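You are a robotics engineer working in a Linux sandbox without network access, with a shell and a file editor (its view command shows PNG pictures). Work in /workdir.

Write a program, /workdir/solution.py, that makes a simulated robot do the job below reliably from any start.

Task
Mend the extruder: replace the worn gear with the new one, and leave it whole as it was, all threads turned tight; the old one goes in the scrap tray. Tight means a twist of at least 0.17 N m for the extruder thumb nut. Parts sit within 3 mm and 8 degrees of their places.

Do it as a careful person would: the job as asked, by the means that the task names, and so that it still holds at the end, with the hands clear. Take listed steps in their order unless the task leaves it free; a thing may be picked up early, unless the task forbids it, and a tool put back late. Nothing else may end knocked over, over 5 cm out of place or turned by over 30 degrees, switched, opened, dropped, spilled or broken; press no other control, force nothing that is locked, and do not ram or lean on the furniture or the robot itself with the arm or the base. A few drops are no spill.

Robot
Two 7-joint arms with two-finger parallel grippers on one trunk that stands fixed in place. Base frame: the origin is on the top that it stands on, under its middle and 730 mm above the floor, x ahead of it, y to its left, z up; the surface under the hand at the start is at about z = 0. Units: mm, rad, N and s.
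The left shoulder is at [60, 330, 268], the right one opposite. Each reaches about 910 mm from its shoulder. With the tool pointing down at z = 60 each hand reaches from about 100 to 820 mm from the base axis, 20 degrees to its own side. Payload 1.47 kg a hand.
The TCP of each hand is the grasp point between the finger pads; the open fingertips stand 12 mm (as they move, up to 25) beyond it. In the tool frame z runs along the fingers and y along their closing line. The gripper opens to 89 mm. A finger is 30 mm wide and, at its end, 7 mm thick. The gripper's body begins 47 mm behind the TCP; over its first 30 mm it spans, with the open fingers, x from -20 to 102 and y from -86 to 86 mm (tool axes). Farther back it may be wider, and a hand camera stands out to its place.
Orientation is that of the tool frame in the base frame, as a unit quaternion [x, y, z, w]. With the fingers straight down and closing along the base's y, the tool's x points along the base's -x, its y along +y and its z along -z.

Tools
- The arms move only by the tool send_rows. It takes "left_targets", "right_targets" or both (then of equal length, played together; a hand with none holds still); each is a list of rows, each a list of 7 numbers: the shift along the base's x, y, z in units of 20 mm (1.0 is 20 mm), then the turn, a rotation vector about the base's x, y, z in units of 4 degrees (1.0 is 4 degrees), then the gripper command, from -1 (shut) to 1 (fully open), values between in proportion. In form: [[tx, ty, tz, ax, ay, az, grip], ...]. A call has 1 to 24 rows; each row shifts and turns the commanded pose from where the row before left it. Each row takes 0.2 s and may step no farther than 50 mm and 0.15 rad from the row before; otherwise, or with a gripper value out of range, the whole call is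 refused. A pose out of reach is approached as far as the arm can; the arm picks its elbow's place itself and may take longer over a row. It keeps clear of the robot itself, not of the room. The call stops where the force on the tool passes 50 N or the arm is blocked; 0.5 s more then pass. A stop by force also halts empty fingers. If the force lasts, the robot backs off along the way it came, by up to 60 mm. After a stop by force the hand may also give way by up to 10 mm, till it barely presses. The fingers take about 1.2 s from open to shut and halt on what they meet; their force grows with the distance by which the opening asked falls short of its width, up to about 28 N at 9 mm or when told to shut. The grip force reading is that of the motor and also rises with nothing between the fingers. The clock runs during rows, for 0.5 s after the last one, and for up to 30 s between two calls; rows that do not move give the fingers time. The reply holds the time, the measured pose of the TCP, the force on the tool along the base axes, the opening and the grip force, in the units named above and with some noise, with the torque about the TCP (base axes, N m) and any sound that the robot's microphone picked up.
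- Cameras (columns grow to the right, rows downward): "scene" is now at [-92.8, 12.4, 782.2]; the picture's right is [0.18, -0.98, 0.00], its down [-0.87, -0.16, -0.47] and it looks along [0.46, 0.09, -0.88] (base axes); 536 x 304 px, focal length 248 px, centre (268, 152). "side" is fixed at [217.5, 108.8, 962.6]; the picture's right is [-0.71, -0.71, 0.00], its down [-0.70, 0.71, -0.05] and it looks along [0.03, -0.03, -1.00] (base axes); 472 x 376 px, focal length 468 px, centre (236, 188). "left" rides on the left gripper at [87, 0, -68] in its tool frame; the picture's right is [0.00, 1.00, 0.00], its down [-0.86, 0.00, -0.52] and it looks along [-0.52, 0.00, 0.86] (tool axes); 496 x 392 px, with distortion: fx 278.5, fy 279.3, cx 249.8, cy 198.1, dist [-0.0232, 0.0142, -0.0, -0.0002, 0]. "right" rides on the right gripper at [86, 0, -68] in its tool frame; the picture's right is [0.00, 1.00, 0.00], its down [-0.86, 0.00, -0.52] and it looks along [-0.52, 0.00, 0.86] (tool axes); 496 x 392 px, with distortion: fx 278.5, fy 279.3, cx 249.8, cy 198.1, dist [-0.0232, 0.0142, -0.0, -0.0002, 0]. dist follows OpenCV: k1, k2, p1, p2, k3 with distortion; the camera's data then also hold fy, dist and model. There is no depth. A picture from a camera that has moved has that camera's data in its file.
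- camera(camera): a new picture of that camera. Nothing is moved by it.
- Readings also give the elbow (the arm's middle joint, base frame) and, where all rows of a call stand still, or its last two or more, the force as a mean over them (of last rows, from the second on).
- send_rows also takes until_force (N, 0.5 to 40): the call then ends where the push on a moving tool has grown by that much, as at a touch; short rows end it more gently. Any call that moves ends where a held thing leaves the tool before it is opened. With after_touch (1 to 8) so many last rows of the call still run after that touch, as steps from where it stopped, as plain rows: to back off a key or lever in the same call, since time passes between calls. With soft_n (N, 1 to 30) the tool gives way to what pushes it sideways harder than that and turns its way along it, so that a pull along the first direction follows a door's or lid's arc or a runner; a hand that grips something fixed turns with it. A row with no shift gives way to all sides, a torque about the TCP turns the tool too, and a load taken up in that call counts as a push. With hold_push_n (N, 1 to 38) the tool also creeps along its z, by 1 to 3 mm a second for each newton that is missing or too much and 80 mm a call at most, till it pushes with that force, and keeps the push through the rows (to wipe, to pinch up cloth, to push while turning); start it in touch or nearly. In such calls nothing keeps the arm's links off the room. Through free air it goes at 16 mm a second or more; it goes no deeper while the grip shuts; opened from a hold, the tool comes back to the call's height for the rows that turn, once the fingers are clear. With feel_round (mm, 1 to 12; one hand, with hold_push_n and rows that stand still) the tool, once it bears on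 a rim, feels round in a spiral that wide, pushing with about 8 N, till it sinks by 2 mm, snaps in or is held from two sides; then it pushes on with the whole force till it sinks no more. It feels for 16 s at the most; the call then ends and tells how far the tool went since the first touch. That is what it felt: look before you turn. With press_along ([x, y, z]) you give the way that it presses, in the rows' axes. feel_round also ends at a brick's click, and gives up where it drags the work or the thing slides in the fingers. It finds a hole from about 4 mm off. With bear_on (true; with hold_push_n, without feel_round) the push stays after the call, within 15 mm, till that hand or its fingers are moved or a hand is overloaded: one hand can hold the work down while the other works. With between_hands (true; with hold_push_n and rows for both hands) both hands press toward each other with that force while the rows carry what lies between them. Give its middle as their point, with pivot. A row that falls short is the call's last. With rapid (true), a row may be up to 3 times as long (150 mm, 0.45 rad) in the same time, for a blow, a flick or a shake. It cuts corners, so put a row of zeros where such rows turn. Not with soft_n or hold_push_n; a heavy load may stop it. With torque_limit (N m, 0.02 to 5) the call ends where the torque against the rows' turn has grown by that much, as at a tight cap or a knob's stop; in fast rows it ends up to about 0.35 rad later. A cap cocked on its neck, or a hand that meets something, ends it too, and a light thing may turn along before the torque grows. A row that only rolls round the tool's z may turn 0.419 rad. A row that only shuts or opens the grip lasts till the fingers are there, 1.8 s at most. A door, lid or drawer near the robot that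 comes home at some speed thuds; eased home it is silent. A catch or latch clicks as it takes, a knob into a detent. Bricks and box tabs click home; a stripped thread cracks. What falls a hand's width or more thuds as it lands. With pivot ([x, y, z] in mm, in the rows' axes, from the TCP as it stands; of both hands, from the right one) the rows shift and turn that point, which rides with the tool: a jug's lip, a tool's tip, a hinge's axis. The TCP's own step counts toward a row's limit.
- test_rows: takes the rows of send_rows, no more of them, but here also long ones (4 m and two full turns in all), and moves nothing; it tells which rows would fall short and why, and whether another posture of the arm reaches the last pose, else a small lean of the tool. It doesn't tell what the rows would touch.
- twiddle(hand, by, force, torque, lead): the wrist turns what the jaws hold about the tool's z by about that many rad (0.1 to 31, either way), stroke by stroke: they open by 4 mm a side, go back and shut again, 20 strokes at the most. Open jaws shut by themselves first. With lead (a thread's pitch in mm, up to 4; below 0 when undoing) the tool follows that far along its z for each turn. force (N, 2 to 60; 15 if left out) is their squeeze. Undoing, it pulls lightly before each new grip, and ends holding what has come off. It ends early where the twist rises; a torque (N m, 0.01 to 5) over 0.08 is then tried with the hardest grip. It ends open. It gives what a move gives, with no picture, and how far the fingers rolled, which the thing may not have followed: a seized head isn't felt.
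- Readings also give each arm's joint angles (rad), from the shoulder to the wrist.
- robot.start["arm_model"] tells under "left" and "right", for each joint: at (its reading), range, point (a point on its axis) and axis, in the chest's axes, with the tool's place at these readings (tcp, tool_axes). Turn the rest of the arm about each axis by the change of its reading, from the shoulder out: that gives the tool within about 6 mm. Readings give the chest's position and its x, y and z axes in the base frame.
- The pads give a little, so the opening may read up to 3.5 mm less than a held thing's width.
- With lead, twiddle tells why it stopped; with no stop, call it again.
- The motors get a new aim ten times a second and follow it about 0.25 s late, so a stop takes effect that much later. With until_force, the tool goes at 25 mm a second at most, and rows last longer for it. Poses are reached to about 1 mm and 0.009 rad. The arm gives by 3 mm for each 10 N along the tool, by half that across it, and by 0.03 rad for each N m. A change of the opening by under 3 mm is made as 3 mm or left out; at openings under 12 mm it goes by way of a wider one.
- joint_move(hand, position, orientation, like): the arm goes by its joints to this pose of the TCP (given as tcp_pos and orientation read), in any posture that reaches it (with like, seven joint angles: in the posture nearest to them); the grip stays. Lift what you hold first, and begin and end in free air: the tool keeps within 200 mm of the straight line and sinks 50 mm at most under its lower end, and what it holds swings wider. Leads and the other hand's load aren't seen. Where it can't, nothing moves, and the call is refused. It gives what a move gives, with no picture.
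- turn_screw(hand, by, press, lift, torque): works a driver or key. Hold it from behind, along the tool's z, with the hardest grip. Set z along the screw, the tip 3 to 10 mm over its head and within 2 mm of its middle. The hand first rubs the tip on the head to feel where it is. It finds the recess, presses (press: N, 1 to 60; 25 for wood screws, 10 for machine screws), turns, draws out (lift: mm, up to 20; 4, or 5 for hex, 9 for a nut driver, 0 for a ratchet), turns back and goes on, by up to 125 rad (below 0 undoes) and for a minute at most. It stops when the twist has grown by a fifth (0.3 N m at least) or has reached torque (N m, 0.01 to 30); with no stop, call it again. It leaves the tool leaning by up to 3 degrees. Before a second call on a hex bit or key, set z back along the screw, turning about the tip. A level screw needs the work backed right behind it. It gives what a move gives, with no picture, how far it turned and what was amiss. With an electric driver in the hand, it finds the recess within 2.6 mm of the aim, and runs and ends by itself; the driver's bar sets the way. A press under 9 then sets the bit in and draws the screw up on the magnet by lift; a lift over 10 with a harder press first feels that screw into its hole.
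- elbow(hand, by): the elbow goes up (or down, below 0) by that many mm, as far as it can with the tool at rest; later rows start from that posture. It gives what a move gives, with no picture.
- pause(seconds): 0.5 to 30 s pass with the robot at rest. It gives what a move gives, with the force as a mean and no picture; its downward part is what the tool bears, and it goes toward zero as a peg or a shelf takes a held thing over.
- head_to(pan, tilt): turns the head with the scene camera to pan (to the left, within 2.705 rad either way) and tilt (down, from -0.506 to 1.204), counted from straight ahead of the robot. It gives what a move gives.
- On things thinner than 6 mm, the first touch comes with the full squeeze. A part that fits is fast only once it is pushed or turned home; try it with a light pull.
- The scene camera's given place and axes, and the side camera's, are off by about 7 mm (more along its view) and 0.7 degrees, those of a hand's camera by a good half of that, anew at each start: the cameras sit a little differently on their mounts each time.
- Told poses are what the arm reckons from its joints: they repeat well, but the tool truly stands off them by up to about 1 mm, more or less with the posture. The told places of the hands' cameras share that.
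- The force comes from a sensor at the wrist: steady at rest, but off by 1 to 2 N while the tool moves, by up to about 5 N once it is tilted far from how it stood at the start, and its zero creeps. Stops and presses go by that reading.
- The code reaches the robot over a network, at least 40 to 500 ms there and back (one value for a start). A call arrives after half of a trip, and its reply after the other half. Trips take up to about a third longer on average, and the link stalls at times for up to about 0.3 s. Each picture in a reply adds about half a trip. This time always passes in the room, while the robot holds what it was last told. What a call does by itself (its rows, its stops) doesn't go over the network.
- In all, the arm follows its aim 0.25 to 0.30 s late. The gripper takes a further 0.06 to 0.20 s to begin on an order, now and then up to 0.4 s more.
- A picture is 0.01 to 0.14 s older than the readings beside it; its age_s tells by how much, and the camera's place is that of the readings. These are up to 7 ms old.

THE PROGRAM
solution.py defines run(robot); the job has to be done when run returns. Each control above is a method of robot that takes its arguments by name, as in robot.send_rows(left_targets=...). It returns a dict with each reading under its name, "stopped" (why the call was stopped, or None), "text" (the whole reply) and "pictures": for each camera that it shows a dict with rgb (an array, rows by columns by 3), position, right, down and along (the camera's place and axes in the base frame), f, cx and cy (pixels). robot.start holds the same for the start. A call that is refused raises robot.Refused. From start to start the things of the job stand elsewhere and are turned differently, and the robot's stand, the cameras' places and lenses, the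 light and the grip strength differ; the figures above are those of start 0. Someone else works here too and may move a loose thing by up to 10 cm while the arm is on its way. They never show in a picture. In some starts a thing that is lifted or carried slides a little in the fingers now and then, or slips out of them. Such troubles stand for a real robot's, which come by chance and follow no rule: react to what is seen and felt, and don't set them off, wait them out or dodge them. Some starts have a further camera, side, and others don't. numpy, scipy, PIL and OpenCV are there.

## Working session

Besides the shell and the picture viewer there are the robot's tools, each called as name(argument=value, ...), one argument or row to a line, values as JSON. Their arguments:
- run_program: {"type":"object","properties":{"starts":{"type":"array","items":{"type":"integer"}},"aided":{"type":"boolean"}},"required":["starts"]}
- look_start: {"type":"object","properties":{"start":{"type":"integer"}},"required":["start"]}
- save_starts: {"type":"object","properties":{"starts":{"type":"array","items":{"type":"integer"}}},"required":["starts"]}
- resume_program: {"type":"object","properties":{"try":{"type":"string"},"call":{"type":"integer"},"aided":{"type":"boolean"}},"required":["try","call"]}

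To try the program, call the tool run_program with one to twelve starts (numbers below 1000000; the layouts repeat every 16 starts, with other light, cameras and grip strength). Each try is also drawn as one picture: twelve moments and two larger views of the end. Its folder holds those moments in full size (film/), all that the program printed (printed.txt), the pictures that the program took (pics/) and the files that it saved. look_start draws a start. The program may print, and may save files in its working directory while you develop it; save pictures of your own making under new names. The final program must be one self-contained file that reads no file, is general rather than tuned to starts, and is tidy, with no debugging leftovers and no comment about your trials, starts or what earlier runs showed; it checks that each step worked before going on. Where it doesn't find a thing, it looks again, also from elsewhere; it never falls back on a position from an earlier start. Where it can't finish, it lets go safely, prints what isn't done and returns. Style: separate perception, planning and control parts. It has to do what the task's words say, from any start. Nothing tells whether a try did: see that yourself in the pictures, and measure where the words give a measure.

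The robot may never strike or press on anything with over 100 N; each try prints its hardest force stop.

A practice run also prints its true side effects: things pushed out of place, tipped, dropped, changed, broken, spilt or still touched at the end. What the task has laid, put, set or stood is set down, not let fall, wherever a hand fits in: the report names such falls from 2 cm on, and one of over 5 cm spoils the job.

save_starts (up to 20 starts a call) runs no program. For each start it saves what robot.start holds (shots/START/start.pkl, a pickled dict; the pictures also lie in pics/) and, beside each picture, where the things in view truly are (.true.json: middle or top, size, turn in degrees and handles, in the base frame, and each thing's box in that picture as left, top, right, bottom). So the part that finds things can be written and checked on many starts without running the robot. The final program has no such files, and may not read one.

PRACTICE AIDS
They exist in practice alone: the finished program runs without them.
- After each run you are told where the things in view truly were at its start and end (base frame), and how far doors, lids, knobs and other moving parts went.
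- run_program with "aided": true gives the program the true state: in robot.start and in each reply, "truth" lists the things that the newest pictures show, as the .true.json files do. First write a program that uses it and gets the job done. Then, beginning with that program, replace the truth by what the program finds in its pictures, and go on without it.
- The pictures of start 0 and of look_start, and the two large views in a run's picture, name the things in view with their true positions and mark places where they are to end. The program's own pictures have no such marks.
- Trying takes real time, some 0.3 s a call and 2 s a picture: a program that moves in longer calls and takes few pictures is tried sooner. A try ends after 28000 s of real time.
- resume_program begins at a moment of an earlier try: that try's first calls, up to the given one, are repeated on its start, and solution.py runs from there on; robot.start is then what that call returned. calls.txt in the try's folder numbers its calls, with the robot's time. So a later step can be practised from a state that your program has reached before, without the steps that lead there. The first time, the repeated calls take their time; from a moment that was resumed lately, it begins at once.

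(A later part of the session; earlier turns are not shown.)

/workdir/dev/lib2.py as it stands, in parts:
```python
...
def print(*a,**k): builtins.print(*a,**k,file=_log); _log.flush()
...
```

run_program(
  starts=[0,12,14],
  aided=true,
)

```text
start 0: the program ran to its end; ended at 461 s after 242 calls; force stops 0; side effects: none; picture: runs/008_start0/film.png
truly, at the start (base frame, mm): extruder motor middle [279.0, 127.0, 50.0], turned -90.0 degrees; new gear middle [335.0, -52.0, 19.0], turned 71.0 degrees; extruder cover middle [279.0, 127.0, 84.0], turned -90.0 degrees; extruder thumb nut middle [279.0, 163.0, 94.0], turned -90.0 degrees; extruder thumb nut middle [279.0, 91.0, 94.0], turned -90.0 degrees; shaft spinner middle [279.0, 127.0, 98.0], turned -90.0 degrees; scrap top [402.0, -144.0, 13.0], turned -68.0 degrees; fixings kit board middle [298.0, 378.0, 10.0], turned -90.0 degrees; scrap tray middle [402.0, -144.0, 20.0], turned -68.0 degrees; spares kit board middle [318.0, -123.0, 9.0], turned -90.0 degrees; extruder leaflet middle [579.0, 127.0, 133.0], turned -90.0 degrees; orange cloth middle [299.0, 609.0, 13.0], its own corners [[205.0, 715.0, 1.0], [213.0, 515.0, 1.0], [399.0, 520.0, 1.0], [372.0, 700.0, 8.0]], 40% lying open; teal t-shirt middle [317.0, -378.0, 42.0], its own corners (two of the hem, then the upper outer ends) [[222.0, -388.0, 2.0], [338.0, -365.0, 1.0], [222.0, -452.0, 10.0], [240.0, -314.0, 3.0]], the middle of its top edge [401.0, -430.0, 10.0], 11% lying open; red parts tray middle [827.0, 502.0, 143.0], turned -135.0 degrees
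truly, at the end (base frame, mm): extruder motor middle [277.0, 125.0, 50.0], turned -91.0 degrees; new gear middle [277.0, 125.0, 68.0], turned 67.0 degrees; extruder cover middle [277.0, 125.0, 84.0], turned -91.0 degrees; extruder thumb nut middle [277.0, 161.0, 94.0], turned 134.0 degrees; extruder thumb nut middle [276.0, 89.0, 94.0], turned 130.0 degrees; shaft spinner middle [277.0, 125.0, 98.0], turned -104.0 degrees; worn gear middle [402.0, -143.0, 23.0], turned -89.0 degrees; scrap top [402.0, -144.0, 13.0], turned -68.0 degrees; extruder leaflet middle [579.0, 127.0, 133.0], turned -90.0 degrees; spares kit board middle [318.0, -123.0, 9.0], turned -90.0 degrees; fixings kit board middle [298.0, 378.0, 10.0], turned -90.0 degrees; orange cloth middle [299.0, 609.0, 13.0], its own corners [[205.0, 715.0, 1.0], [213.0, 515.0, 1.0], [399.0, 520.0, 1.0], [372.0, 700.0, 8.0]], 40% lying open; scrap tray middle [402.0, -144.0, 20.0], turned -68.0 degrees

start 12: the program ran to its end; ended at 470 s after 244 calls; force stops 0; side effects: none; picture: runs/008_start12/film.png
truly, at the start (base frame, mm): extruder motor middle [279.0, 127.0, 50.0], turned -90.0 degrees; new gear middle [203.0, 1.0, 10.0], turned 116.0 degrees; extruder cover middle [279.0, 127.0, 84.0], turned -90.0 degrees; extruder thumb nut middle [279.0, 163.0, 94.0], turned -90.0 degrees; extruder thumb nut middle [279.0, 91.0, 94.0], turned -90.0 degrees; shaft spinner middle [279.0, 127.0, 98.0], turned -90.0 degrees; scrap top [421.0, -125.0, 11.0], turned 101.0 degrees; scrap tray middle [422.0, -125.0, 17.0], turned 101.0 degrees; extruder leaflet middle [579.0, 127.0, 133.0], turned -90.0 degrees; spares kit board middle [318.0, -123.0, 9.0], turned -90.0 degrees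; fixings kit board middle [298.0, 378.0, 10.0], turned -90.0 degrees; teal t-shirt middle [317.0, -378.0, 42.0], its own corners (two of the hem, then the upper outer ends) [[222.0, -388.0, 2.0], [338.0, -365.0, 1.0], [222.0, -452.0, 10.0], [240.0, -314.0, 3.0]], the middle of its top edge [401.0, -430.0, 10.0], 11% lying open
truly, at the end (base frame, mm): extruder motor middle [277.0, 125.0, 50.0], turned -91.0 degrees; new gear middle [146.0, 16.0, 10.0], turned 114.0 degrees; extruder cover middle [277.0, 125.0, 84.0], turned -91.0 degrees; extruder thumb nut middle [278.0, 161.0, 94.0], turned 133.0 degrees; extruder thumb nut middle [276.0, 89.0, 94.0], turned 141.0 degrees; shaft spinner middle [277.0, 125.0, 98.0], turned -92.0 degrees; worn gear middle [440.0, -152.0, 18.0], turned -100.0 degrees; scrap top [430.0, -128.0, 9.0], turned 93.0 degrees; orange cloth middle [299.0, 609.0, 13.0], its own corners [[205.0, 715.0, 1.0], [213.0, 515.0, 1.0], [399.0, 520.0, 1.0], [372.0, 700.0, 8.0]], 40% lying open; extruder leaflet middle [579.0, 127.0, 133.0], turned -90.0 degrees; spares kit board middle [318.0, -123.0, 9.0], turned -90.0 degrees; fixings kit board middle [298.0, 378.0, 10.0], turned -90.0 degrees; scrap tray middle [431.0, -128.0, 16.0], turned 93.0 degrees

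start 14: the program ran to its end; ended at 505 s after 228 calls; force stops 8, the hardest at 55 N; side effects: none; picture: runs/008_start14/film.png
truly, at the start (base frame, mm): extruder motor middle [188.0, 143.0, 50.0], turned -139.0 degrees; new gear middle [200.0, -38.0, 10.0], turned -44.0 degrees; extruder cover middle [188.0, 143.0, 84.0], turned -139.0 degrees; extruder thumb nut middle [215.0, 167.0, 94.0], turned -139.0 degrees; extruder thumb nut middle [161.0, 120.0, 94.0], turned -139.0 degrees; shaft spinner middle [188.0, 143.0, 98.0], turned -139.0 degrees; scrap top [342.0, -109.0, 13.0], turned 57.0 degrees; extruder leaflet middle [598.0, 145.0, 133.0], turned -74.0 degrees; scrap tray middle [342.0, -109.0, 20.0], turned 57.0 degrees; spares kit board middle [318.0, -123.0, 9.0], turned -90.0 degrees; fixings kit board middle [298.0, 378.0, 10.0], turned -90.0 degrees; orange cloth middle [299.0, 609.0, 13.0], its own corners [[205.0, 715.0, 1.0], [213.0, 515.0, 1.0], [399.0, 520.0, 1.0], [372.0, 700.0, 8.0]], 40% lying open
truly, at the end (base frame, mm): extruder motor middle [178.0, -181.0, 54.0], turned -108.0 degrees; new gear middle [177.0, -17.0, 10.0], turned -116.0 degrees; extruder cover middle [175.0, -182.0, 89.0], turned -107.0 degrees; extruder thumb nut middle [186.0, -148.0, 102.0], turned -126.0 degrees; extruder thumb nut middle [163.0, -216.0, 98.0], turned -107.0 degrees; shaft spinner middle [176.0, -175.0, 107.0], turned -82.0 degrees; scrap top [329.0, -129.0, 13.0], turned 57.0 degrees; spares kit board middle [305.0, -144.0, 9.0], turned -90.0 degrees; scrap tray middle [329.0, -129.0, 20.0], turned 57.0 degrees; teal t-shirt middle [317.0, -378.0, 42.0], its own corners (two of the hem, then the upper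 outer ends) [[222.0, -388.0, 2.0], [338.0, -365.0, 1.0], [222.0, -452.0, 10.0], [240.0, -314.0, 3.0]], the middle of its top edge [401.0, -430.0, 10.0], 11% lying open; orange cloth middle [299.0, 609.0, 13.0], its own corners [[205.0, 715.0, 1.0], [213.0, 515.0, 1.0], [399.0, 520.0, 1.0], [372.0, 700.0, 8.0]], 40% lying open; fixings kit board middle [298.0, 381.0, 10.0], turned -91.0 degrees
```

```bash
cd /workdir; for r in $(ls -d runs/008*); do echo $r $(stat -c %y $r/solution.py | cut -c12-19) $(stat -c %y $r/log.txt | cut -c12-19) $(tail -1 $r/calls.txt); done; cut -c1-260 runs/008_start0/log.txt
```

```text
runs/008_start0 16:20:41 16:59:53 242 461.0 s camera
runs/008_start12 16:20:41 16:58:55 244 470.2 s camera
runs/008_start14 16:20:41 16:57:29 228 504.1 s camera
[-0.951, -0.269, 0.026, 2.025, 0.003, 1.384, 1.428] [44.9, 307.0, 564.0]
pull t 9.1 [278.9 126.8 118.2] e [-0.1 -0.2 -2.8] y-90 q7 -0.38 F [ 1.3  2.9 -6.2] T [ 0.08 -0.02  0.  ] w 24.8   <spinner [279, 127, 98] -90 t0>
pull t 9.9 [278.9 126.7 118.2] e [-0.1 -0.3 -3.8] y-90 q7 -0.38 F [ 1.9  3.9 -8.3] T [ 0.13 -0.02  0.  ] w 24.8   <spinner [279, 127, 98] -90 t0>
pull t 10.7 [278.6 126.  118.2] e [-0.4 -1.  -4.8] y-90 q7 -0.38 F [ 1.9  3.6 -9.5] T [0.08 0.   0.  ] w 24.8   <spinner [278, 127, 98] -90 t0>
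pull t 11.4 [278.3 125.5 118.1] e [-0.7 -1.5 -5.9] y-90 q7 -0.38 F [  2.1   2.4 -10.5] T [ 0.11 -0.02 -0.01] w 24.8   <spinner [278, 126, 98] -90 t0>
pull t 12.2 [278.1 125.9 125. ] e [-0.9 -1.1  0. ] y-90 q7 -0.38 F [-1.6 -6.4 -2.5] T [-0.26  0.07  0.  ] w 24.8 heard: pop  <spinner [278, 126, 104] -90 t1>
down t 17.4 [399.5  39.7  28.2] e [-0.5 -0.3  0. ] y-90 q7 -0.67 F [ 0.1 -0.1  0.4] T [ 0.03 -0.01  0.  ] w 24.8 stopped in row 5: touch;  
at nut t 25.7 [277.5  89.6 117.5] e [-0.5 -0.4  0. ] y-259 q7 2.49 F [0.1 0.  0. ] T [0. 0. 0.] w 35.1  
loosen t 28.3 [277.7  89.6 117.5] e [-0.3 -0.4 -0.1] y-229 q7 1.97 F [ 0.2 -0.3  0. ] T [0.01 0.04 0.01] w 24.1   <motor [278, 126, 50] -90 t0>
un0 t 31.2 [278.1  89.7 118.1] e [ 0.1 -0.3 -0.2] y41 q7 -2.67 F [ 1.1  0.  -3. ] T [ 0.03 -0.01  0.02] w 23.7   <motor [278, 126, 50] -90 t0> <nut [278, 162, 94] -90 t0> <nut [278, 90, 95] -152 t0>
un1 t 39.0 [278.6  90.3 119. ] e [ 0.6  0.3 -0.2] y41 q7 -2.66 F [ 2.8 -0.1 -0.6] T [ 0.05 -0.01 -0.02] w 24.1   <motor [278, 126, 50] -90 t0> <nut [278, 162, 94] -90 t0> <nut [278, 90, 96] 148 t0>
un2 t 46.6 [277.9  89.8 120.7] e [-0.1 -0.2  0.7] y41 q7 -2.67 F [ 1.  -0.3 -2.9] T [ 0.05  0.02 -0.01] w 24.1   <motor [278, 126, 50] -90 t0> <nut [278, 162, 94] -90 t0> <nut [278, 90, 97] 88 t0>
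un3 t 54.4 [278.1  90.  122. ] e [0.1 0.  1.2] y41 q7 -2.67 F [ 3.7  0.9 -4.4] T [-0.07 -0.03  0.02] w 23.7   <motor [278, 126, 50] -90 t0> <nut [278, 162, 94] -90 t0> <nut [278, 90, 98] 28 t0>
un4 t 62.5 [277.9  89.9 123.3] e [-0.1 -0.1  1.7] y41 q7 -2.67 F [ 1.4 -0.5 -3.5] T [0.02 0.03 0.02] w 24.1   <motor [278, 126, 50] -90 t0> <nut [278, 162, 94] -90 t0> <nut [278, 90, 99] -32 t0>
un5 t 70.3 [278.3  90.  124.7] e [0.3 0.  2.2] y41 q7 -2.68 F [ 0.6 -0.3 -0.9] T [-0.06  0.03  0.  ] w 23.7   <motor [278, 126, 50] -90 t0> <nut [278, 162, 94] -90 t0> <nut [278, 90, 99] -92 t0>
try t 71.4 [278.3  90.  124.7] e [0.3 0.  0. ] y41 q7 -2.68 F [ 0.4 -0.2 -0.6] T [-0.03  0.05  0.02] w 23.7 stopped in row 2: touch;  
un6 t 79.7 [278.4  89.9 125.4] e [ 0.4 -0.1 -0.1] y41 q7 -2.68 F [ 3.   0.9 -3.8] T [-0.02 -0.16 -0.02] w 23.7   <motor [278, 126, 50] -90 t0> <nut [278, 162, 94] -90 t0> <nut [278, 90, 100] -152 t0>
try t 81.0 [277.1  89.3 125.5] e [-0.9 -0.7  0. ] y41 q7 -2.68 F [-1.2 -3.1 -0.4] T [ 0.04  0.08 -0.02] w 23.7 stopped in row 2: touch;  
un7 t 88.8 [278.   90.3 127.4] e [0.  0.3 1.1] y41 q7 -2.68 F [ 0.1 -0.6 -0.4] T [0.   0.08 0.  ] w 23.7   <motor [277, 125, 50] -91 t0> <nut [278, 161, 94] -91 t0> <nut [277, 89, 102] 147 t0>
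try t 89.8 [277.7  90.2 129.6] e [-0.3  0.2  0.3] y41 q7 -2.68 F [ 0.2 -0.5 -0.4] T [0.07 0.02 0.  ] w 23.7  
down t 95.5 [399.7  85.1  31.6] e [-0.3  0.1  0. ] y-90 q7 -0.61 F [ 0.4 -0.4  0. ] T [0.03 0.06 0.01] w 23.7 stopped in row 5: touch;  
at nut t 103.5 [278.1 160.7 117.7] e [ 0.1 -0.3  0.2] y-253 q7 2.40 F [ 0.1 -0.1 -0.5] T [0.01 0.01 0.  ] w 35.1  
loosen t 106.1 [278.3 160.9 117.6] e [ 0.3 -0.1  0. ] y-223 q7 1.90 F [ 0.  -1.   0.9] T [0.   0.05 0.02] w 24.1   <motor [277, 125, 50] -91 t0>
un0 t 109.1 [277.4 160.7 118.3] e [-0.6 -0.3 -0. ] y47 q7 -2.56 F [-1.9 -0.2 -1.1] T [ 0.01  0.   -0.02] w 24.1   <motor [277, 125, 50] -91 t0> <nut [278, 161, 95] -151 t0> <nut [400, 86, 7] 16 t0>
un1 t 116.5 [277.7 160.7 119.7] e [-0.3 -0.3  0.5] y47 q7 -2.57 F [ 1.  -0.7 -0.4] T [ 0.1   0.12 -0.02] w 24.1   <motor [277, 125, 50] -91 t0> <nut [278, 161, 96] 150 t0> <nut [400, 86, 7] 16 t0>
un2 t 124.8 [277.7 161.3 120.7] e [-0.3  0.3  0.7] y47 q7 -2.56 F [ 1.1  1.8 -3.3] T [ 0.03  0.02 -0.01] w 24.1   <motor [277, 125, 50] -91 t0> <nut [278, 161, 97] 90 t0> <nut [400, 86, 7] 16 t0>
un3 t 133.9 [278.  161.1 121.8] e [0.  0.1 1. ] y47 q7 -2.57 F [ 1.2  1.2 -3.7] T [0.04 0.03 0.02] w 24.1   <motor [277, 125, 50] -91 t0> <nut [278, 161, 98] 31 t0> <nut [400, 86, 7] 16 t0>
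un4 t 142.3 [277.6 160.8 123.3] e [-0.4 -0.2  1.7] y47 q7 -2.57 F [ 0.8  0.6 -2.9] T [ 0.02  0.09 -0.02] w 24.1   <motor [277, 125, 50] -91 t0> <nut [278, 161, 99] -29 t0> <nut [400, 86, 7] 16 t0>
un5 t 150.8 [277.9 161.2 124.6] e [-0.1  0.2  2.1] y47 q7 -2.58 F [ 0.8  1.8 -3.8] T [0.01 0.05 0.03] w 24.1   <motor [277, 125, 50] -91 t0> <nut [278, 161, 99] -89 t0> <nut [400, 86, 7] 16 t0>
try t 152.2 [277.9 161.2 124.6] e [-0.1  0.2  0. ] y47 q7 -2.58 F [ 0.5  1.2 -2. ] T [-0.01  0.07  0.  ] w 24.1 stopped in row 2: touch;  
un6 t 161.3 [277.8 161.  124.6] e [-0.2  0.  -0.8] y47 q7 -2.58 F [ 1.4  1.2 -3.6] T [0.04 0.08 0.03] w 24.1   <motor [277, 125, 50] -91 t0> <nut [278, 161, 100] -149 t0> <nut [400, 86, 7] 16 t0>
try t 162.8 [277.7 161.  124.6] e [-0.3  0.   0. ] y47 q7 -2.58 F [ 0.5  1.3 -2.1] T [0.   0.01 0.01] w 24.1 stopped in row 3: touch;  
un7 t 171.2 [277.7 160.9 125.2] e [-0.3 -0.1 -0.2] y47 q7 -2.57 F [ 0.2 -0.1 -0.2] T [-0.04  0.1   0.  ] w 24.1   <motor [277, 125, 50] -91 t0> <nut [278, 161, 100] 151 t0> <nut [400, 86, 7] 16 t0>
try t 172.4 [277.6 160.6 128.9] e [-0.4 -0.4  0.5] y47 q7 -2.58 F [ 0.6 -0.1 -0.7] T [0.02 0.09 0.  ] w 24.1  
down t 178.1 [399.8 130.1  31.3] e [-0.2  0.1  0. ] y-90 q7 -0.51 F [ 0.7 -0.4 -0.2] T [0.05 0.08 0.  ] w 24.1 stopped in row 4: touch;  
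cover t 184.9 [277.  125.5 106.7] e [0.  0.5 0.2] y-91 q7 -0.33 F [ 0.3 -0.4 -0.4] T [0.06 0.05 0.01] w 34.0  
lift t 186.4 [276.8 124.7 116.1] e [-0.2 -0.3  0.1] y-91 q7 -0.34 F [ 0.5 -0.1 -1. ] T [0.01 0.07 0.  ] w 34.0   <cover [277, 125, 93] -91 t0>
down t 192.5 [400.8 210.4  26.8] e [0.8 0.4 0. ] y-90 q7 -0.42 F [ 0.7  0.  -0.4] T [0.01 0.08 0.  ] w 34.0 stopped in row 6: touch;  
at gear t 200.4 [277.2 125.2  93.4] e [ 0.2  0.2 -0.6] y-91 q7 -0.31 F [ 0.5  0.1 -0.4] T [0.   0.06 0.  ] w 29.6  
gear t 201.8 [277.  124.7  93.8] e [ 0.  -0.3 -0.2] y-91 q7 -0.31 F [ 0.4 -0.2 -0.4] T [0.01 0.07 0.  ] w 18.1  
pull t 202.6 [276.9 124.7  95.8] e [-0.1 -0.3 -1.2] y-91 q7 -0.31 F [ 0.3 -0.4 -1.1] T [0.03 0.04 0.  ] w 18.1   <gear [277, 125, 70] -90 t0>
pull t 203.3 [277.1 124.7  96.7] e [ 0.1 -0.3 -1.3] y-91 q7 -0.31 F [ 0.7 -0.5 -1.1] T [0.04 0.09 0.  ] w 18.1   <gear [277, 125, 71] -90 t0>
off t 205.1 [276.6 125.1 149.4] e [-0.4  0.1 -0.6] y-91 q7 -0.35 F [ 0.5 -0.1 -0.9] T [0.01 0.06 0.  ] w 18.1   <motor [277, 125, 50] -91 t0> <gear [277, 126, 124] -90 t0>
down t 211.0 [ 402.5 -144.2   48.8] e [ 0.5 -0.2  0. ] y-90 q7 -1.06 F [ 0.6 -0.2  0.2] T [0.02 0.09 0.  ] w 18.1 stopped in row 5: touch;  
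new gear t 218.4 [335.1 -51.9  44.7] e [ 0.1  0.1 -0.3] y-90 q7 -0.74 F [ 0.4 -0.2 -0.5] T [0.04 0.05 0.  ] w 16.6  
above t 222.3 [277.8 125.4 140.4] e [0.8 0.4 0.4] y-91 q7 -0.34 F [ 0.7  0.  -0.9] T [0.01 0.1  0.  ] w 16.6   <motor [277, 125, 50] -91 t0> <gear [278, 125, 115] 68 t0>
touch t 227.0 [277.7 125.8  93.7] e [0.7 0.8 0. ] y-91 q7 -0.30 F [ 0.6 -0.4 -0.2] T [0.03 0.1  0.  ] w 16.6 stopped in row 21: touch;   <motor [277, 125, 50] -91 t0> <gear [277, 125, 68] 68 t0>
push t 228.5 [277.7 125.9  93.7] e [0.7 0.9 0. ] y-91 q7 -0.30 F [ 0.8  0.  -0.2] T [0.03 0.09 0.  ] w 16.6 stopped in row 4: touch;   <motor [277, 125, 50] -91 t0> <gear [277, 125, 68] 68 t0>
push t 229.7 [277.7 125.8  93.7] e [0.7 0.8 0. ] y-91 q7 -0.30 F [ 0.5 -0.4  0.2] T [ 0.02  0.08 -0.01] w 16.6 stopped in row 3: touch;   <motor [277, 125, 50] -91 t0> <gear [277, 125, 68] 67 t0>
push t 231.1 [277.7 125.8  93.7] e [0.7 0.8 0. ] y-91 q7 -0.30 F [ 0.6 -0.3 -0.2] T [ 0.03  0.09 -0.01] w 16.6 stopped in row 4: touch;   <motor [277, 125, 50] -91 t0> <gear [277, 125, 68] 67 t0>
cover t 238.4 [401.8 210.2  26.3] e [ 0.8  0.2 -0.2] y-90 q7 -0.39 F [ 0.5  0.  -0.7] T [-0.01  0.07  0.  ] w 34.0  
touch t 244.9 [277.6 125.4 111.8] e [0.6 0.4 0. ] y-91 q7 -0.30 F [ 0.9 -0.3  0. ] T [0.03 0.13 0.  ] w 34.0 stopped in row 11: touch;   <motor [277, 125, 50] -91 t0> <cover [278, 126, 90] -91 t0>
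feel t 247.9 [277.8 124.4 105.8] e [0. 0. 0.] y-91 q7 -0.30 F [ 0.4 -0.2  0.5] T [0.   0.08 0.  ] w 34.0 the right tool went since the first touch: [-0.2, -0.9, -5.8] | stopped in row 3: it sank and bears again, or is held from two sides; the commanded pose is
push t 249.2 [277.7 125.3 105.6] e [-0.1  0.9  0. ] y-91 q7 -0.30 F [ 0.7  0.2 -0.1] T [ 0.03  0.1  -0.01] w 34.0 stopped in row 3: touch;   <motor [277, 125, 50] -91 t0> <cover [277, 126, 84] -91 t0>
nut t 255.6 [399.3  86.8  29.7] e [-0.7  0.8  0.2] y-90 q7 -0.50 F [ 0.6  0.2 -0.5] T [-0.03  0.08  0.  ] w 23.7  
touch t 262.3 [276.1  89.  124. ] e [-0.3 -0.   0. ] y29 q7 -2.45 F [ 0.5 -1.9  0.8] T [-0.06  0.12 -0.02] w 23.7 stopped in row 8: touch;   <motor [277, 125, 50] -91 t0> <nut [400, 130, 7] 14 t0> <nut [276, 89, 100] 135 t0>
press t 263.1 [276.1  89.  124. ] e [-0.3 -0.   1.2] y29 q7 -2.45 F [ 0.1 -4.1  2.9] T [-0.09  0.13  0.  ] w 23.7   <nut [400, 130, 7] 14 t0> <nut [276, 89, 100] 135 t0>
on0 t 267.7 [276.4  88.8 122.9] e [ 0.  -0.2  0.9] y-271 q7 2.70 F [ 1.4 -4.   5. ] T [-0.17  0.14  0.02] w 23.7   <motor [277, 125, 50] -91 t0> <nut [400, 130, 7] 14 t0> <nut [276, 89, 100] -165 t0>
on1 t 276.8 [276.5  89.4 121.1] e [ 0.1  0.4 -0. ] y-271 q7 2.71 F [ 0.3 -1.3  2.4] T [0.01 0.13 0.02] w 23.7   <motor [277, 125, 50] -91 t0> <nut [400, 130, 7] 14 t0> <nut [276, 89, 99] -106 t0>
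on2 t 285.2 [276.3  89.1 119.4] e [-0.1  0.1 -0.9] y-271 q7 2.71 F [ 0.7 -2.5  0.3] T [-0.02  0.    0.01] w 23.7   <motor [277, 125, 50] -91 t0> <nut [400, 130, 7] 14 t0> <nut [276, 89, 98] -46 t0>
on3 t 294.1 [276.3  89.2 118.1] e [-0.1  0.2 -1.4] y-271 q7 2.72 F [ 0.  -3.3  0.9] T [-0.01  0.02  0.02] w 23.7   <motor [277, 125, 50] -91 t0> <nut [400, 130, 7] 14 t0> <nut [276, 89, 97] 14 t0>
on4 t 302.5 [276.5  89.3 116.6] e [ 0.1  0.3 -2.1] y-271 q7 2.70 F [ 0.7 -0.1 -0.6] T [-0.02  0.11 -0.03] w 24.1   <motor [277, 125, 50] -91 t0> <nut [400, 130, 7] 14 t0> <nut [276, 89, 96] 73 t0>
on5 t 317.0 [276.5  89.7 115.4] e [ 0.1  0.7 -2.4] y-271 q7 2.70 F [ 0.8  0.8 -0.8] T [ 0.    0.07 -0.02] w 24.1   <motor [277, 125, 50] -91 t0> <nut [400, 130, 7] 14 t0> <nut [276, 89, 95] 134 t0>
on6 t 333.1 [276.4  90.  115.1] e [ 0.   1.  -1.9] y-271 q7 2.69 F [ 2.1  1.3 -0.7] T [ 0.02  0.11 -0.03] w 23.7   <motor [277, 125, 50] -91 t0> <nut [400, 130, 7] 14 t0> <nut [276, 89, 95] -165 t0>
on7 t 341.3 [275.7  89.4 116. ] e [-0.7  0.4  0. ] y-33 q7 -1.36 F [ 0.3 -0.1 -0.7] T [ 0.01  0.1  -0.19] w 23.7 stopped in row 10: the torque grew by the amount asked; the commanded pose is now the measured one  <motor [277, 125, 50] -91 t0> <nut [400, 130, 7
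tighten t 342.1 [275.7  89.4 116. ] e [-0.7  0.4  0. ] y-34 q7 -1.36 F [ 0.2 -1.1  0. ] T [-0.04  0.1   0.14] w 23.7   <motor [277, 125, 50] -91 t0>
tighten t 342.9 [275.7  89.4 116. ] e [-0.7  0.4  0. ] y-35 q7 -1.34 F [ 0.2 -1.3  0.5] T [-0.08  0.05  0.2 ] w 23.7   <motor [277, 125, 50] -91 t0>
tighten t 343.7 [275.7  89.4 116. ] e [-0.7  0.4  0. ] y-36 q7 -1.32 F [ 0.9  0.8 -0.9] T [0.   0.05 0.27] w 23.7   <motor [277, 125, 50] -91 t0>
nut t 350.8 [399.7 130.7  29.3] e [-0.3  0.7 -0.2] y-90 q7 -0.47 F [ 0.6  0.3 -0.2] T [-0.04  0.07  0.  ] w 24.1  
touch t 357.6 [277.1 160.9 123. ] e [-0.5 -0.1  0. ] y36 q7 -2.37 F [ 0.9  0.  -1.2] T [-0.04  0.08  0.  ] w 24.1 stopped in row 8: touch;   <motor [277, 125, 50] -91 t0> <nut [277, 161, 100] 140 t0> <nut [276, 89, 94] 130 t0>
press t 358.3 [277.1 160.9 123. ] e [-0.5 -0.1  1.2] y36 q7 -2.37 F [ 0.5 -1.   1.9] T [-0.09  0.11  0.  ] w 24.1   <nut [277, 161, 100] 140 t0> <nut [276, 89, 94] 130 t0>
on0 t 363.0 [277.4 160.8 122.2] e [-0.2 -0.2  1.2] y-264 q7 2.61 F [ 0.6 -2.6  3.2] T [-0.03 -0.02  0.03] w 23.7   <motor [277, 125, 50] -91 t0> <nut [277, 161, 100] -160 t0> <nut [276, 89, 94] 130 t0>
on1 t 371.8 [277.4 161.3 120.2] e [-0.2  0.3  0.1] y-264 q7 2.61 F [-0.3 -1.2  2.1] T [-0.04  0.06  0.02] w 24.1   <motor [277, 125, 50] -91 t0> <nut [277, 161, 99] -100 t0> <nut [276, 89, 94] 130 t0>
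on2 t 380.7 [277.3 160.8 118.9] e [-0.3 -0.2 -0.4] y-264 q7 2.62 F [ 1.4 -3.2  0.7] T [-0.02 -0.09  0.01] w 24.1   <motor [277, 125, 50] -91 t0> <nut [277, 161, 98] -40 t0> <nut [276, 89, 94] 130 t0>
on3 t 389.2 [277.4 161.1 117.6] e [-0.2  0.1 -0.9] y-264 q7 2.62 F [ 1.5 -0.5  2.2] T [-0.09  0.13  0.02] w 24.1   <motor [277, 125, 50] -91 t0> <nut [277, 161, 97] 20 t0> <nut [276, 89, 94] 130 t0>
on4 t 398.8 [277.5 161.4 116.1] e [-0.1  0.4 -1.6] y-264 q7 2.60 F [ 0.5  0.1 -0.3] T [ 0.    0.07 -0.02] w 24.1   <motor [277, 125, 50] -91 t0> <nut [277, 161, 96] 80 t0> <nut [276, 89, 94] 130 t0>
on5 t 413.3 [277.3 161.3 114.8] e [-0.3  0.3 -2. ] y-264 q7 2.60 F [ 1.2  1.6 -0.3] T [-0.03  0.1  -0.03] w 23.7   <motor [277, 125, 50] -91 t0> <nut [277, 161, 95] 141 t0> <nut [276, 89, 94] 130 t0>
on6 t 428.6 [277.4 161.8 115.1] e [-0.2  0.8 -0.9] y-264 q7 2.59 F [ 0.9  1.5 -0.2] T [-0.02  0.06 -0.02] w 23.7   <motor [277, 125, 50] -91 t0> <nut [277, 161, 95] -159 t0> <nut [276, 89, 94] 130 t0>
on7 t 437.0 [277.  161.3 115.8] e [-0.6  0.3  0. ] y-29 q7 -1.28 F [ 0.5  2.2 -0.5] T [-0.13  0.05 -0.15] w 23.7 stopped in row 10: the torque grew by the amount asked; the commanded pose is now the measured one  <motor [277, 125, 50] -91 t0> <nut [277, 161, 9
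tighten t 437.8 [277.  161.3 115.8] e [-0.6  0.3  0. ] y-30 q7 -1.28 F [ 0.7  1.  -0.6] T [-0.15  0.03  0.15] w 23.7   <motor [277, 125, 50] -91 t0>
tighten t 438.6 [277.  161.3 115.8] e [-0.6  0.3  0. ] y-31 q7 -1.26 F [ 0.5 -0.5  0.5] T [-0.11  0.1   0.22] w 23.7   <motor [277, 125, 50] -91 t0>
tighten t 439.4 [277.  161.3 115.8] e [-0.6  0.3  0. ] y-32 q7 -1.25 F [0.6 0.1 0.1] T [-0.19  0.1   0.26] w 23.7   <motor [277, 125, 50] -91 t0>
spinner t 446.5 [398.2  40.7  27.6] e [-0.8  0.7 -0.4] y-90 q7 -0.57 F [ 0.2 -0.2 -0.2] T [0.02 0.03 0.  ] w 24.8  
touch t 452.1 [276.6 125.7 118.6] e [-0.4  0.7  0. ] y-91 q7 -0.30 F [0.5 0.1 0.2] T [-0.03  0.08  0.01] w 24.4 stopped in row 11: touch;   <motor [277, 125, 50] -91 t0> <spinner [277, 125, 99] -101 t0>
push t 453.9 [276.7 125.8 118.7] e [-0.3  0.8  0. ] y-91 q7 -0.30 F [0.6 0.4 0.4] T [-0.04  0.07  0.  ] w 24.4 stopped in row 6: touch;   <motor [277, 125, 50] -91 t0> <spinner [277, 126, 99] -101 t0>
push t 456.1 [276.6 125.7 118.5] e [-0.4  0.7  0. ] y-91 q7 -0.30 F [0.7 0.1 0.4] T [0.   0.09 0.  ] w 24.4 stopped in row 8: touch;   <motor [277, 125, 50] -91 t0> <spinner [277, 125, 99] -102 t1>
push t 458.8 [276.8 126.  117. ] e [-0.2  1.   0. ] y-91 q7 -0.30 F [1.  0.  0.1] T [0.06 0.2  0.03] w 24.4 heard: snap | stopped in row 9: touch;   <motor [277, 125, 50] -91 t0> <spinner [277, 125, 98] -104 t1>
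```

```bash
cd /workdir
grep -v '^un[1-5]\|^on[1-5]' runs/008_start12/log.txt | sed 's/ T \[[^]]*\]//; s/ q7 [-0-9.]*//' | cut -c1-210 | sed -n '1,5p;22,38p;52,60p'; echo; sed 's/ T \[[^]]*\]//' runs/008_start14/log.txt | cut -c1-250 | head -24
```

```text
[-0.681, -0.274, -0.208, 2.032, -0.058, 1.381, 1.489] [30.0, 318.9, 564.0]
pull t 15.3 [278.9 127.3 117.8] e [-0.1  0.3 -3.2] y-90 F [ 2.4  2.5 -6. ] w 24.8   <spinner [279, 127, 98] -90 t0>
pull t 16.1 [278.9 127.3 117.8] e [-0.1  0.3 -4.2] y-90 F [ 2.9  3.8 -7.9] w 24.8   <spinner [279, 127, 98] -90 t0>
pull t 16.9 [278.3 127.1 122.9] e [-0.7  0.1 -0.1] y-90 F [-0.1 -0.4 -0.8] w 24.8 heard: pop  <spinner [278, 127, 103] -90 t0>
down t 22.1 [400.1  39.8  27.9] e [ 0.1 -0.2  0. ] y-90 F [ 0.1 -0.1  0.2] w 24.8 stopped in row 5: touch;  
try t 175.0 [278.3 162.2 129.6] e [0.3 0.2 0.3] y48 F [-0.2  0.  -0.2] w 24.1  
down t 181.2 [401.3 130.2  31.8] e [1.3 0.2 0. ] y-90 F [-0.1  0.2  0.3] w 24.1 stopped in row 5: touch;  
cover t 188.3 [278.5 126.2 106.4] e [ 0.5  0.2 -0.1] y-91 F [-1.3 -0.1  0.1] w 34.1  
lift t 189.8 [279.  125.9 115.8] e [ 1.  -0.1 -0.2] y-91 F [-2.4 -0.6 -1.1] w 34.1   <cover [278, 125, 93] -91 t0>
down t 197.0 [401.  210.1  26.6] e [1.  0.1 0. ] y-90 F [-0.3 -0.3  0.4] w 34.1 stopped in row 6: touch;  
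at gear t 205.4 [277.4 126.6  92.8] e [ 0.4  0.6 -1.2] y-91 F [-0.2 -0.3 -0.2] w 29.6  
gear t 206.8 [277.4 126.8  93.8] e [ 0.4  0.8 -0.2] y-91 F [ 0.1 -0.2 -0.1] w 17.9  
pull t 207.7 [277.4 126.6  96. ] e [ 0.4  0.6 -1. ] y-91 F [ 0.2 -0.1 -0.5] w 17.9   <gear [277, 126, 70] -90 t0>
pull t 208.5 [277.3 126.6  97.2] e [ 0.3  0.6 -0.8] y-91 F [ 0.2 -0.2 -0.6] w 17.9   <gear [277, 126, 71] -90 t0>
off t 210.3 [277.  126.  149.9] e [ 0.   0.  -0.1] y-91 F [-0.3 -0.2 -0.6] w 17.9   <motor [277, 126, 50] -91 t0> <gear [277, 125, 124] -90 t0>
down t 217.7 [ 423.  -125.6   46.1] e [ 1.  -0.6  0. ] y-90 F [ 0.  -0.4  2.3] w 17.9 stopped in row 6: touch;  
new gear t 226.2 [203.6   0.8  36.1] e [ 0.6 -0.2  0.1] y-90 F [-0.1 -0.3 -0.1] w 0.0  
above t 230.1 [277.8 125.3 139.8] e [ 0.8 -0.7 -0.2] y-91 F [-0.1 -0.3 -0.1] w 0.0   <motor [277, 126, 50] -91 t0> <gear [146, 16, 10] 114 t0>
touch t 232.4 [277.5 125.4 123.5] e [ 0.5 -0.6  0. ] y-91 F [ 0.  -0.3  0.5] w 0.0 stopped in row 9: touch;   <motor [277, 126, 50] -91 t0> <gear [146, 16, 10] 114 t0>
push t 233.8 [277.6 125.5 123.5] e [ 0.6 -0.5  0. ] y-91 F [ 0.  -0.3  0.4] w 0.0 stopped in row 4: touch;   <motor [277, 126, 50] -91 t0> <gear [146, 16, 10] 114 t0>
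push t 235.0 [277.6 125.7 123.5] e [ 0.6 -0.3  0. ] y-91 F [0.3 0.1 0.4] w 0.0 stopped in row 3: touch;   <motor [277, 126, 50] -91 t0> <gear [146, 16, 10] 114 t0>
push t 236.3 [277.6 125.7 123.5] e [ 0.6 -0.3  0. ] y-91 F [-0.1 -0.9  1.3] w 0.0 stopped in row 4: touch;   <motor [277, 126, 50] -91 t0> <gear [146, 16, 10] 114 t0>
tighten t 348.9 [276.3  89.7 115. ] e [-0.1 -0.3  0. ] y-25 F [ 0.1 -0.8  0.6] w 23.7   <motor [278, 125, 50] -91 t0>
tighten t 349.7 [276.3  89.7 115. ] e [-0.1 -0.3  0. ] y-26 F [-0.3 -1.3  0.9] w 23.7   <motor [278, 125, 50] -91 t0>
nut t 358.6 [401.5 128.9  29.8] e [ 0.5 -1.1  0.3] y-90 F [ 0.1 -0.3 -0.2] w 23.7  
touch t 365.4 [278.8 160.6 125.8] e [ 0.2 -0.4  0. ] y36 F [ 0.  -0.5  0.4] w 23.7 stopped in row 8: touch;   <motor [278, 125, 50] -91 t0> <nut [278, 160, 103] 141 t0> <nut [277, 89, 94] 141 t0>
press t 366.3 [278.9 160.8 125.7] e [ 0.3 -0.2  1.1] y36 F [-0.2 -1.   2.3] w 23.7   <nut [278, 160, 103] 141 t0> <nut [277, 89, 94] 141 t0>
on0 t 370.5 [277.6 162.7 124. ] e [-1.   1.7  0.2] y-264 F [-0.6  5.  -1.1] w 23.7   <motor [277, 125, 50] -91 t0> <nut [277, 161, 100] -158 t0> <nut [276, 89, 94] 141 t0>
on6 t 435.8 [278.1 161.3 117.6] e [-0.5  0.3 -1.2] y-264 F [-2.8  2.4 -0.3] w 23.7   <motor [277, 125, 50] -91 t0> <nut [278, 161, 95] -158 t0> <nut [276, 89, 94] 141 t0>
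on7 t 444.5 [278.  160.7 118. ] e [-0.6 -0.3  0. ] y-30 F [-0.7 -0.7  0.7] w 23.7 stopped in row 10: the torque grew by the amount asked; the commanded pose is now the measured one  <motor [277, 125, 50] -91 t0
tighten t 445.3 [278.1 160.7 118. ] e [-0.5 -0.3  0. ] y-31 F [-0.4 -1.6  0.8] w 23.7   <motor [277, 125, 50] -91 t0>

[-0.895, -0.267, -0.028, 2.026, -0.007, 1.388, 1.435] [41.9, 310.1, 565.0]
SHORT right hand out of reach, approached as far as the arm can: row 9 (row 9: the arm would meet the other arm; short by 23.0 mm and 0.087 rad)
SHORT right hand out of reach, approached as far as the arm can: row 1 (row 1: the arm would meet the other arm; short by 28.0 mm and 0.14 rad)
pull t 12.9 [207.  132.8 131. ] e [ 0.1  0.  -1. ] y-71 q7 -0.51 F [0.2 0.2 0.1] w 0.0 stops so far: 1, the hardest at 50 N  <spinner [188, 143, 98] -138 t0>
pull t 14.1 [206.8 132.9 132.3] e [-0.1  0.1 -0.7] y-71 q7 -0.51 F [0.  0.1 0. ] w 0.0 stops so far: 1, the hardest at 50 N  <spinner [188, 143, 98] -138 t0>
down t 22.1 [400.1  40.2  24.5] e [0.1 0.2 0. ] y-90 q7 -0.54 F [ 0.1 -0.1  0.9] w 0.0 stops so far: 1, the hardest at 50 N | stopped in row 6: touch;  
at nut t 34.4 [166.7 123.2 126.4] e [5.7 3.2 8.9] y-243 q7 2.51 F [ 6.1 -1.5 13.8] w 36.8 stops so far: 1, the hardest at 50 N 
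loosen t 36.0 [166.4 121.8 126.1] e [5.4 1.8 0. ] y-243 q7 2.52 F [ 1.1 -1.3  2.8] w 6.5 stops so far: 2, the hardest at 50 N | stopped in row 1: the force on the tool passed its limit at 50 N (the readings are from after the stop); the commanded pos
un0 t 39.5 [165.6 122.2 126.9] e [4.6 2.2 0.1] y27 q7 -2.07 F [ 0.2 -0.1  0.3] w 0.0 stops so far: 2, the hardest at 50 N  <motor [188, 143, 50] -139 t0> <nut [215, 167, 94] -139 t0> <nut [161, 120, 94] -138 t0>
un1 t 48.3 [164.6 122.3 128. ] e [3.6 2.3 0.3] y27 q7 -2.09 F [-0.1  0.1  0.3] w 0.0 stops so far: 2, the hardest at 50 N  <motor [188, 142, 50] -138 t0> <nut [215, 166, 94] -138 t0> <nut [162, 118, 94] -138 t0>
un2 t 57.3 [165.4 122.1 129.4] e [4.4 2.1 0.9] y27 q7 -2.10 F [-0.2  0.   0.3] w 0.0 stops so far: 2, the hardest at 50 N  <motor [188, 142, 50] -138 t0> <nut [215, 166, 94] -138 t0> <nut [162, 118, 94] -138 t0>
un3 t 66.1 [165.1 121.9 130.4] e [4.1 1.9 1.1] y27 q7 -2.10 F [0.1 0.1 0.3] w 0.0 stops so far: 2, the hardest at 50 N  <motor [188, 142, 50] -138 t0> <nut [215, 167, 94] -138 t0> <nut [162, 118, 94] -138 t0>
un4 t 75.1 [165.8 122.3 131.8] e [4.8 2.3 1.6] y27 q7 -2.10 F [ 0.  -0.1  0.4] w 0.0 stops so far: 2, the hardest at 50 N  <motor [188, 142, 50] -138 t0> <nut [215, 167, 94] -138 t0> <nut [162, 118, 94] -138 t0>
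un5 t 83.9 [165.1 121.9 133. ] e [4.1 1.9 2. ] y27 q7 -2.12 F [ 0.5 -0.4  0.2] w 0.0 stops so far: 2, the hardest at 50 N  <motor [188, 142, 50] -138 t0> <nut [215, 167, 94] -138 t0> <nut [162, 118, 94] -138 t0>
try t 85.3 [165.6 122.4 136.5] e [4.6 2.4 2.5] y27 q7 -2.12 F [0.  0.  0.4] w 0.0 stops so far: 2, the hardest at 50 N 
down t 93.8 [404.3  87.1  27. ] e [4.3 2.1 2.5] y-90 q7 -0.52 F [ 0.2 -0.1  0.4] w 0.0 stops so far: 2, the hardest at 50 N 
at nut t 106.1 [219.5 169.3 122. ] e [4.5 2.3 4.5] y-245 q7 2.47 F [-0.1 -2.4  4.5] w 35.2 stops so far: 2, the hardest at 50 N 
loosen t 108.9 [215.1 169.3 122.4] e [0.1 2.3 4.8] y-215 q7 1.96 F [-5.9 -4.9  8.6] w 24.0 stops so far: 2, the hardest at 50 N  <motor [192, 142, 50] -134 t0>
un0 t 112.3 [219.2 171.2 122.7] e [4.2 4.2 4.4] y55 q7 -2.40 F [-0.3  2.9  1.5] w 23.5 stops so far: 2, the hardest at 50 N  <motor [212, 206, 50] 101 t0> <nut [219, 170, 95] 160 t0> <nut [205, 241, 94] 101 t0>
un1 t 120.7 [219.3 169.9 122.3] e [4.3 2.9 3.1] y55 q7 -2.42 F [0.1 0.3 0. ] w 0.0 stops so far: 2, the hardest at 50 N  <motor [233, 198, 50] 124 t0> <nut [253, 168, 95] -24 t0> <nut [213, 228, 94] 124 t0>
un2 t 129.4 [219.1 169.8 124.2] e [4.1 2.8 4.2] y55 q7 -2.43 F [-0.1  0.  -0.1] w 0.0 stops so far: 2, the hardest at 50 N  <motor [250, 187, 50] 130 t0> <nut [273, 159, 95] -18 t0> <nut [227, 215, 94] 130 t0>
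un3 t 138.4 [218.9 169.5 124.9] e [3.9 2.5 4.1] y55 q7 -2.43 F [-0.2  0.   0.1] w 0.0 stops so far: 2, the hardest at 50 N  <motor [255, 182, 50] 131 t0> <nut [279, 155, 95] -17 t0> <nut [232, 210, 94] 131 t0>
un4 t 147.4 [219.3 169.7 126.8] e [4.3 2.7 5.2] y55 q7 -2.44 F [ 0.2 -0.1  0. ] w 0.0 stops so far: 2, the hardest at 50 N  <motor [255, 182, 50] 131 t0> <nut [279, 155, 95] -17 t0> <nut [232, 209, 94] 131 t0>
un5 t 156.2 [219.4 170.  128.1] e [4.4 3.  5.6] y55 q7 -2.45 F [ 0.   0.  -0.2] w 0.0 stops so far: 2, the hardest at 50 N  <motor [255, 182, 50] 131 t0> <nut [279, 155, 95] -17 t0> <nut [232, 209, 94] 131 t0>
```

```bash
cd /workdir; cat > dev/sm.py <<'EOF'
import sys,cv2,numpy as np,pickle
# usage: sm.py run cols scale crop(x0,y0,x1,y1 or -) idx...
S=pickle.load(open(sys.argv[1]+'/shots.pkl','rb'))
if len(sys.argv)==2:
    print('; '.join('%d %s'%(i,s['tag']) for i,s in enumerate(S))); sys.exit()
cols,sc=int(sys.argv[2]),float(sys.argv[3]); ims=[]
for i in sys.argv[5:]:
    s=S[int(i)]; im=cv2.rotate(s['pic']['rgb'][...,::-1].copy(),cv2.ROTATE_180)
    if sys.argv[4]!='-':
        x0,y0,x1,y1=map(int,sys.argv[4].split(',')); im=im[y0:y1,x0:x1]
    im=cv2.resize(im,None,fx=sc,fy=sc,interpolation=cv2.INTER_CUBIC)
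    cv2.putText(im,'%s %s z%.0f'%(i,s['tag'],s['pos'][2]),(4,im.shape[0]-6),0,0.5,(0,0,255),1); ims.append(im)
while len(ims)%cols: ims.append(np.zeros_like(ims[0]))
cv2.imwrite('m.png',np.vstack([np.hstack(ims[i:i+cols]) for i in range(0,len(ims),cols)]))
EOF
python3 dev/sm.py runs/008_start0; python3 dev/sm.py runs/008_start0 5 1.2 110,0,390,280 1 2 3 5 6 7 10 11 12 13 14 15 16 17 19 21 22 23 24 25
```

```text
0 ext; 1 ext; 2 held spinner; 3 parked; 4 ext; 5 held nut; 6 parked; 7 ext; 8 held nut; 9 parked; 10 ext; 11 grip cover; 12 held cover; 13 parked; 14 open; 15 open; 16 held worn; 17 tray; 18 parked; 19 gear; 20 gear; 21 held gear; 22 gear touch; 23 gear on; 24 parked; 25 held cover; 26 cover touch; 27 cover on; 28 parked; 29 nut over stud; 30 nut on; 31 parked; 32 nut over stud; 33 nut on; 34 parked; 35 held spinner; 36 done
```

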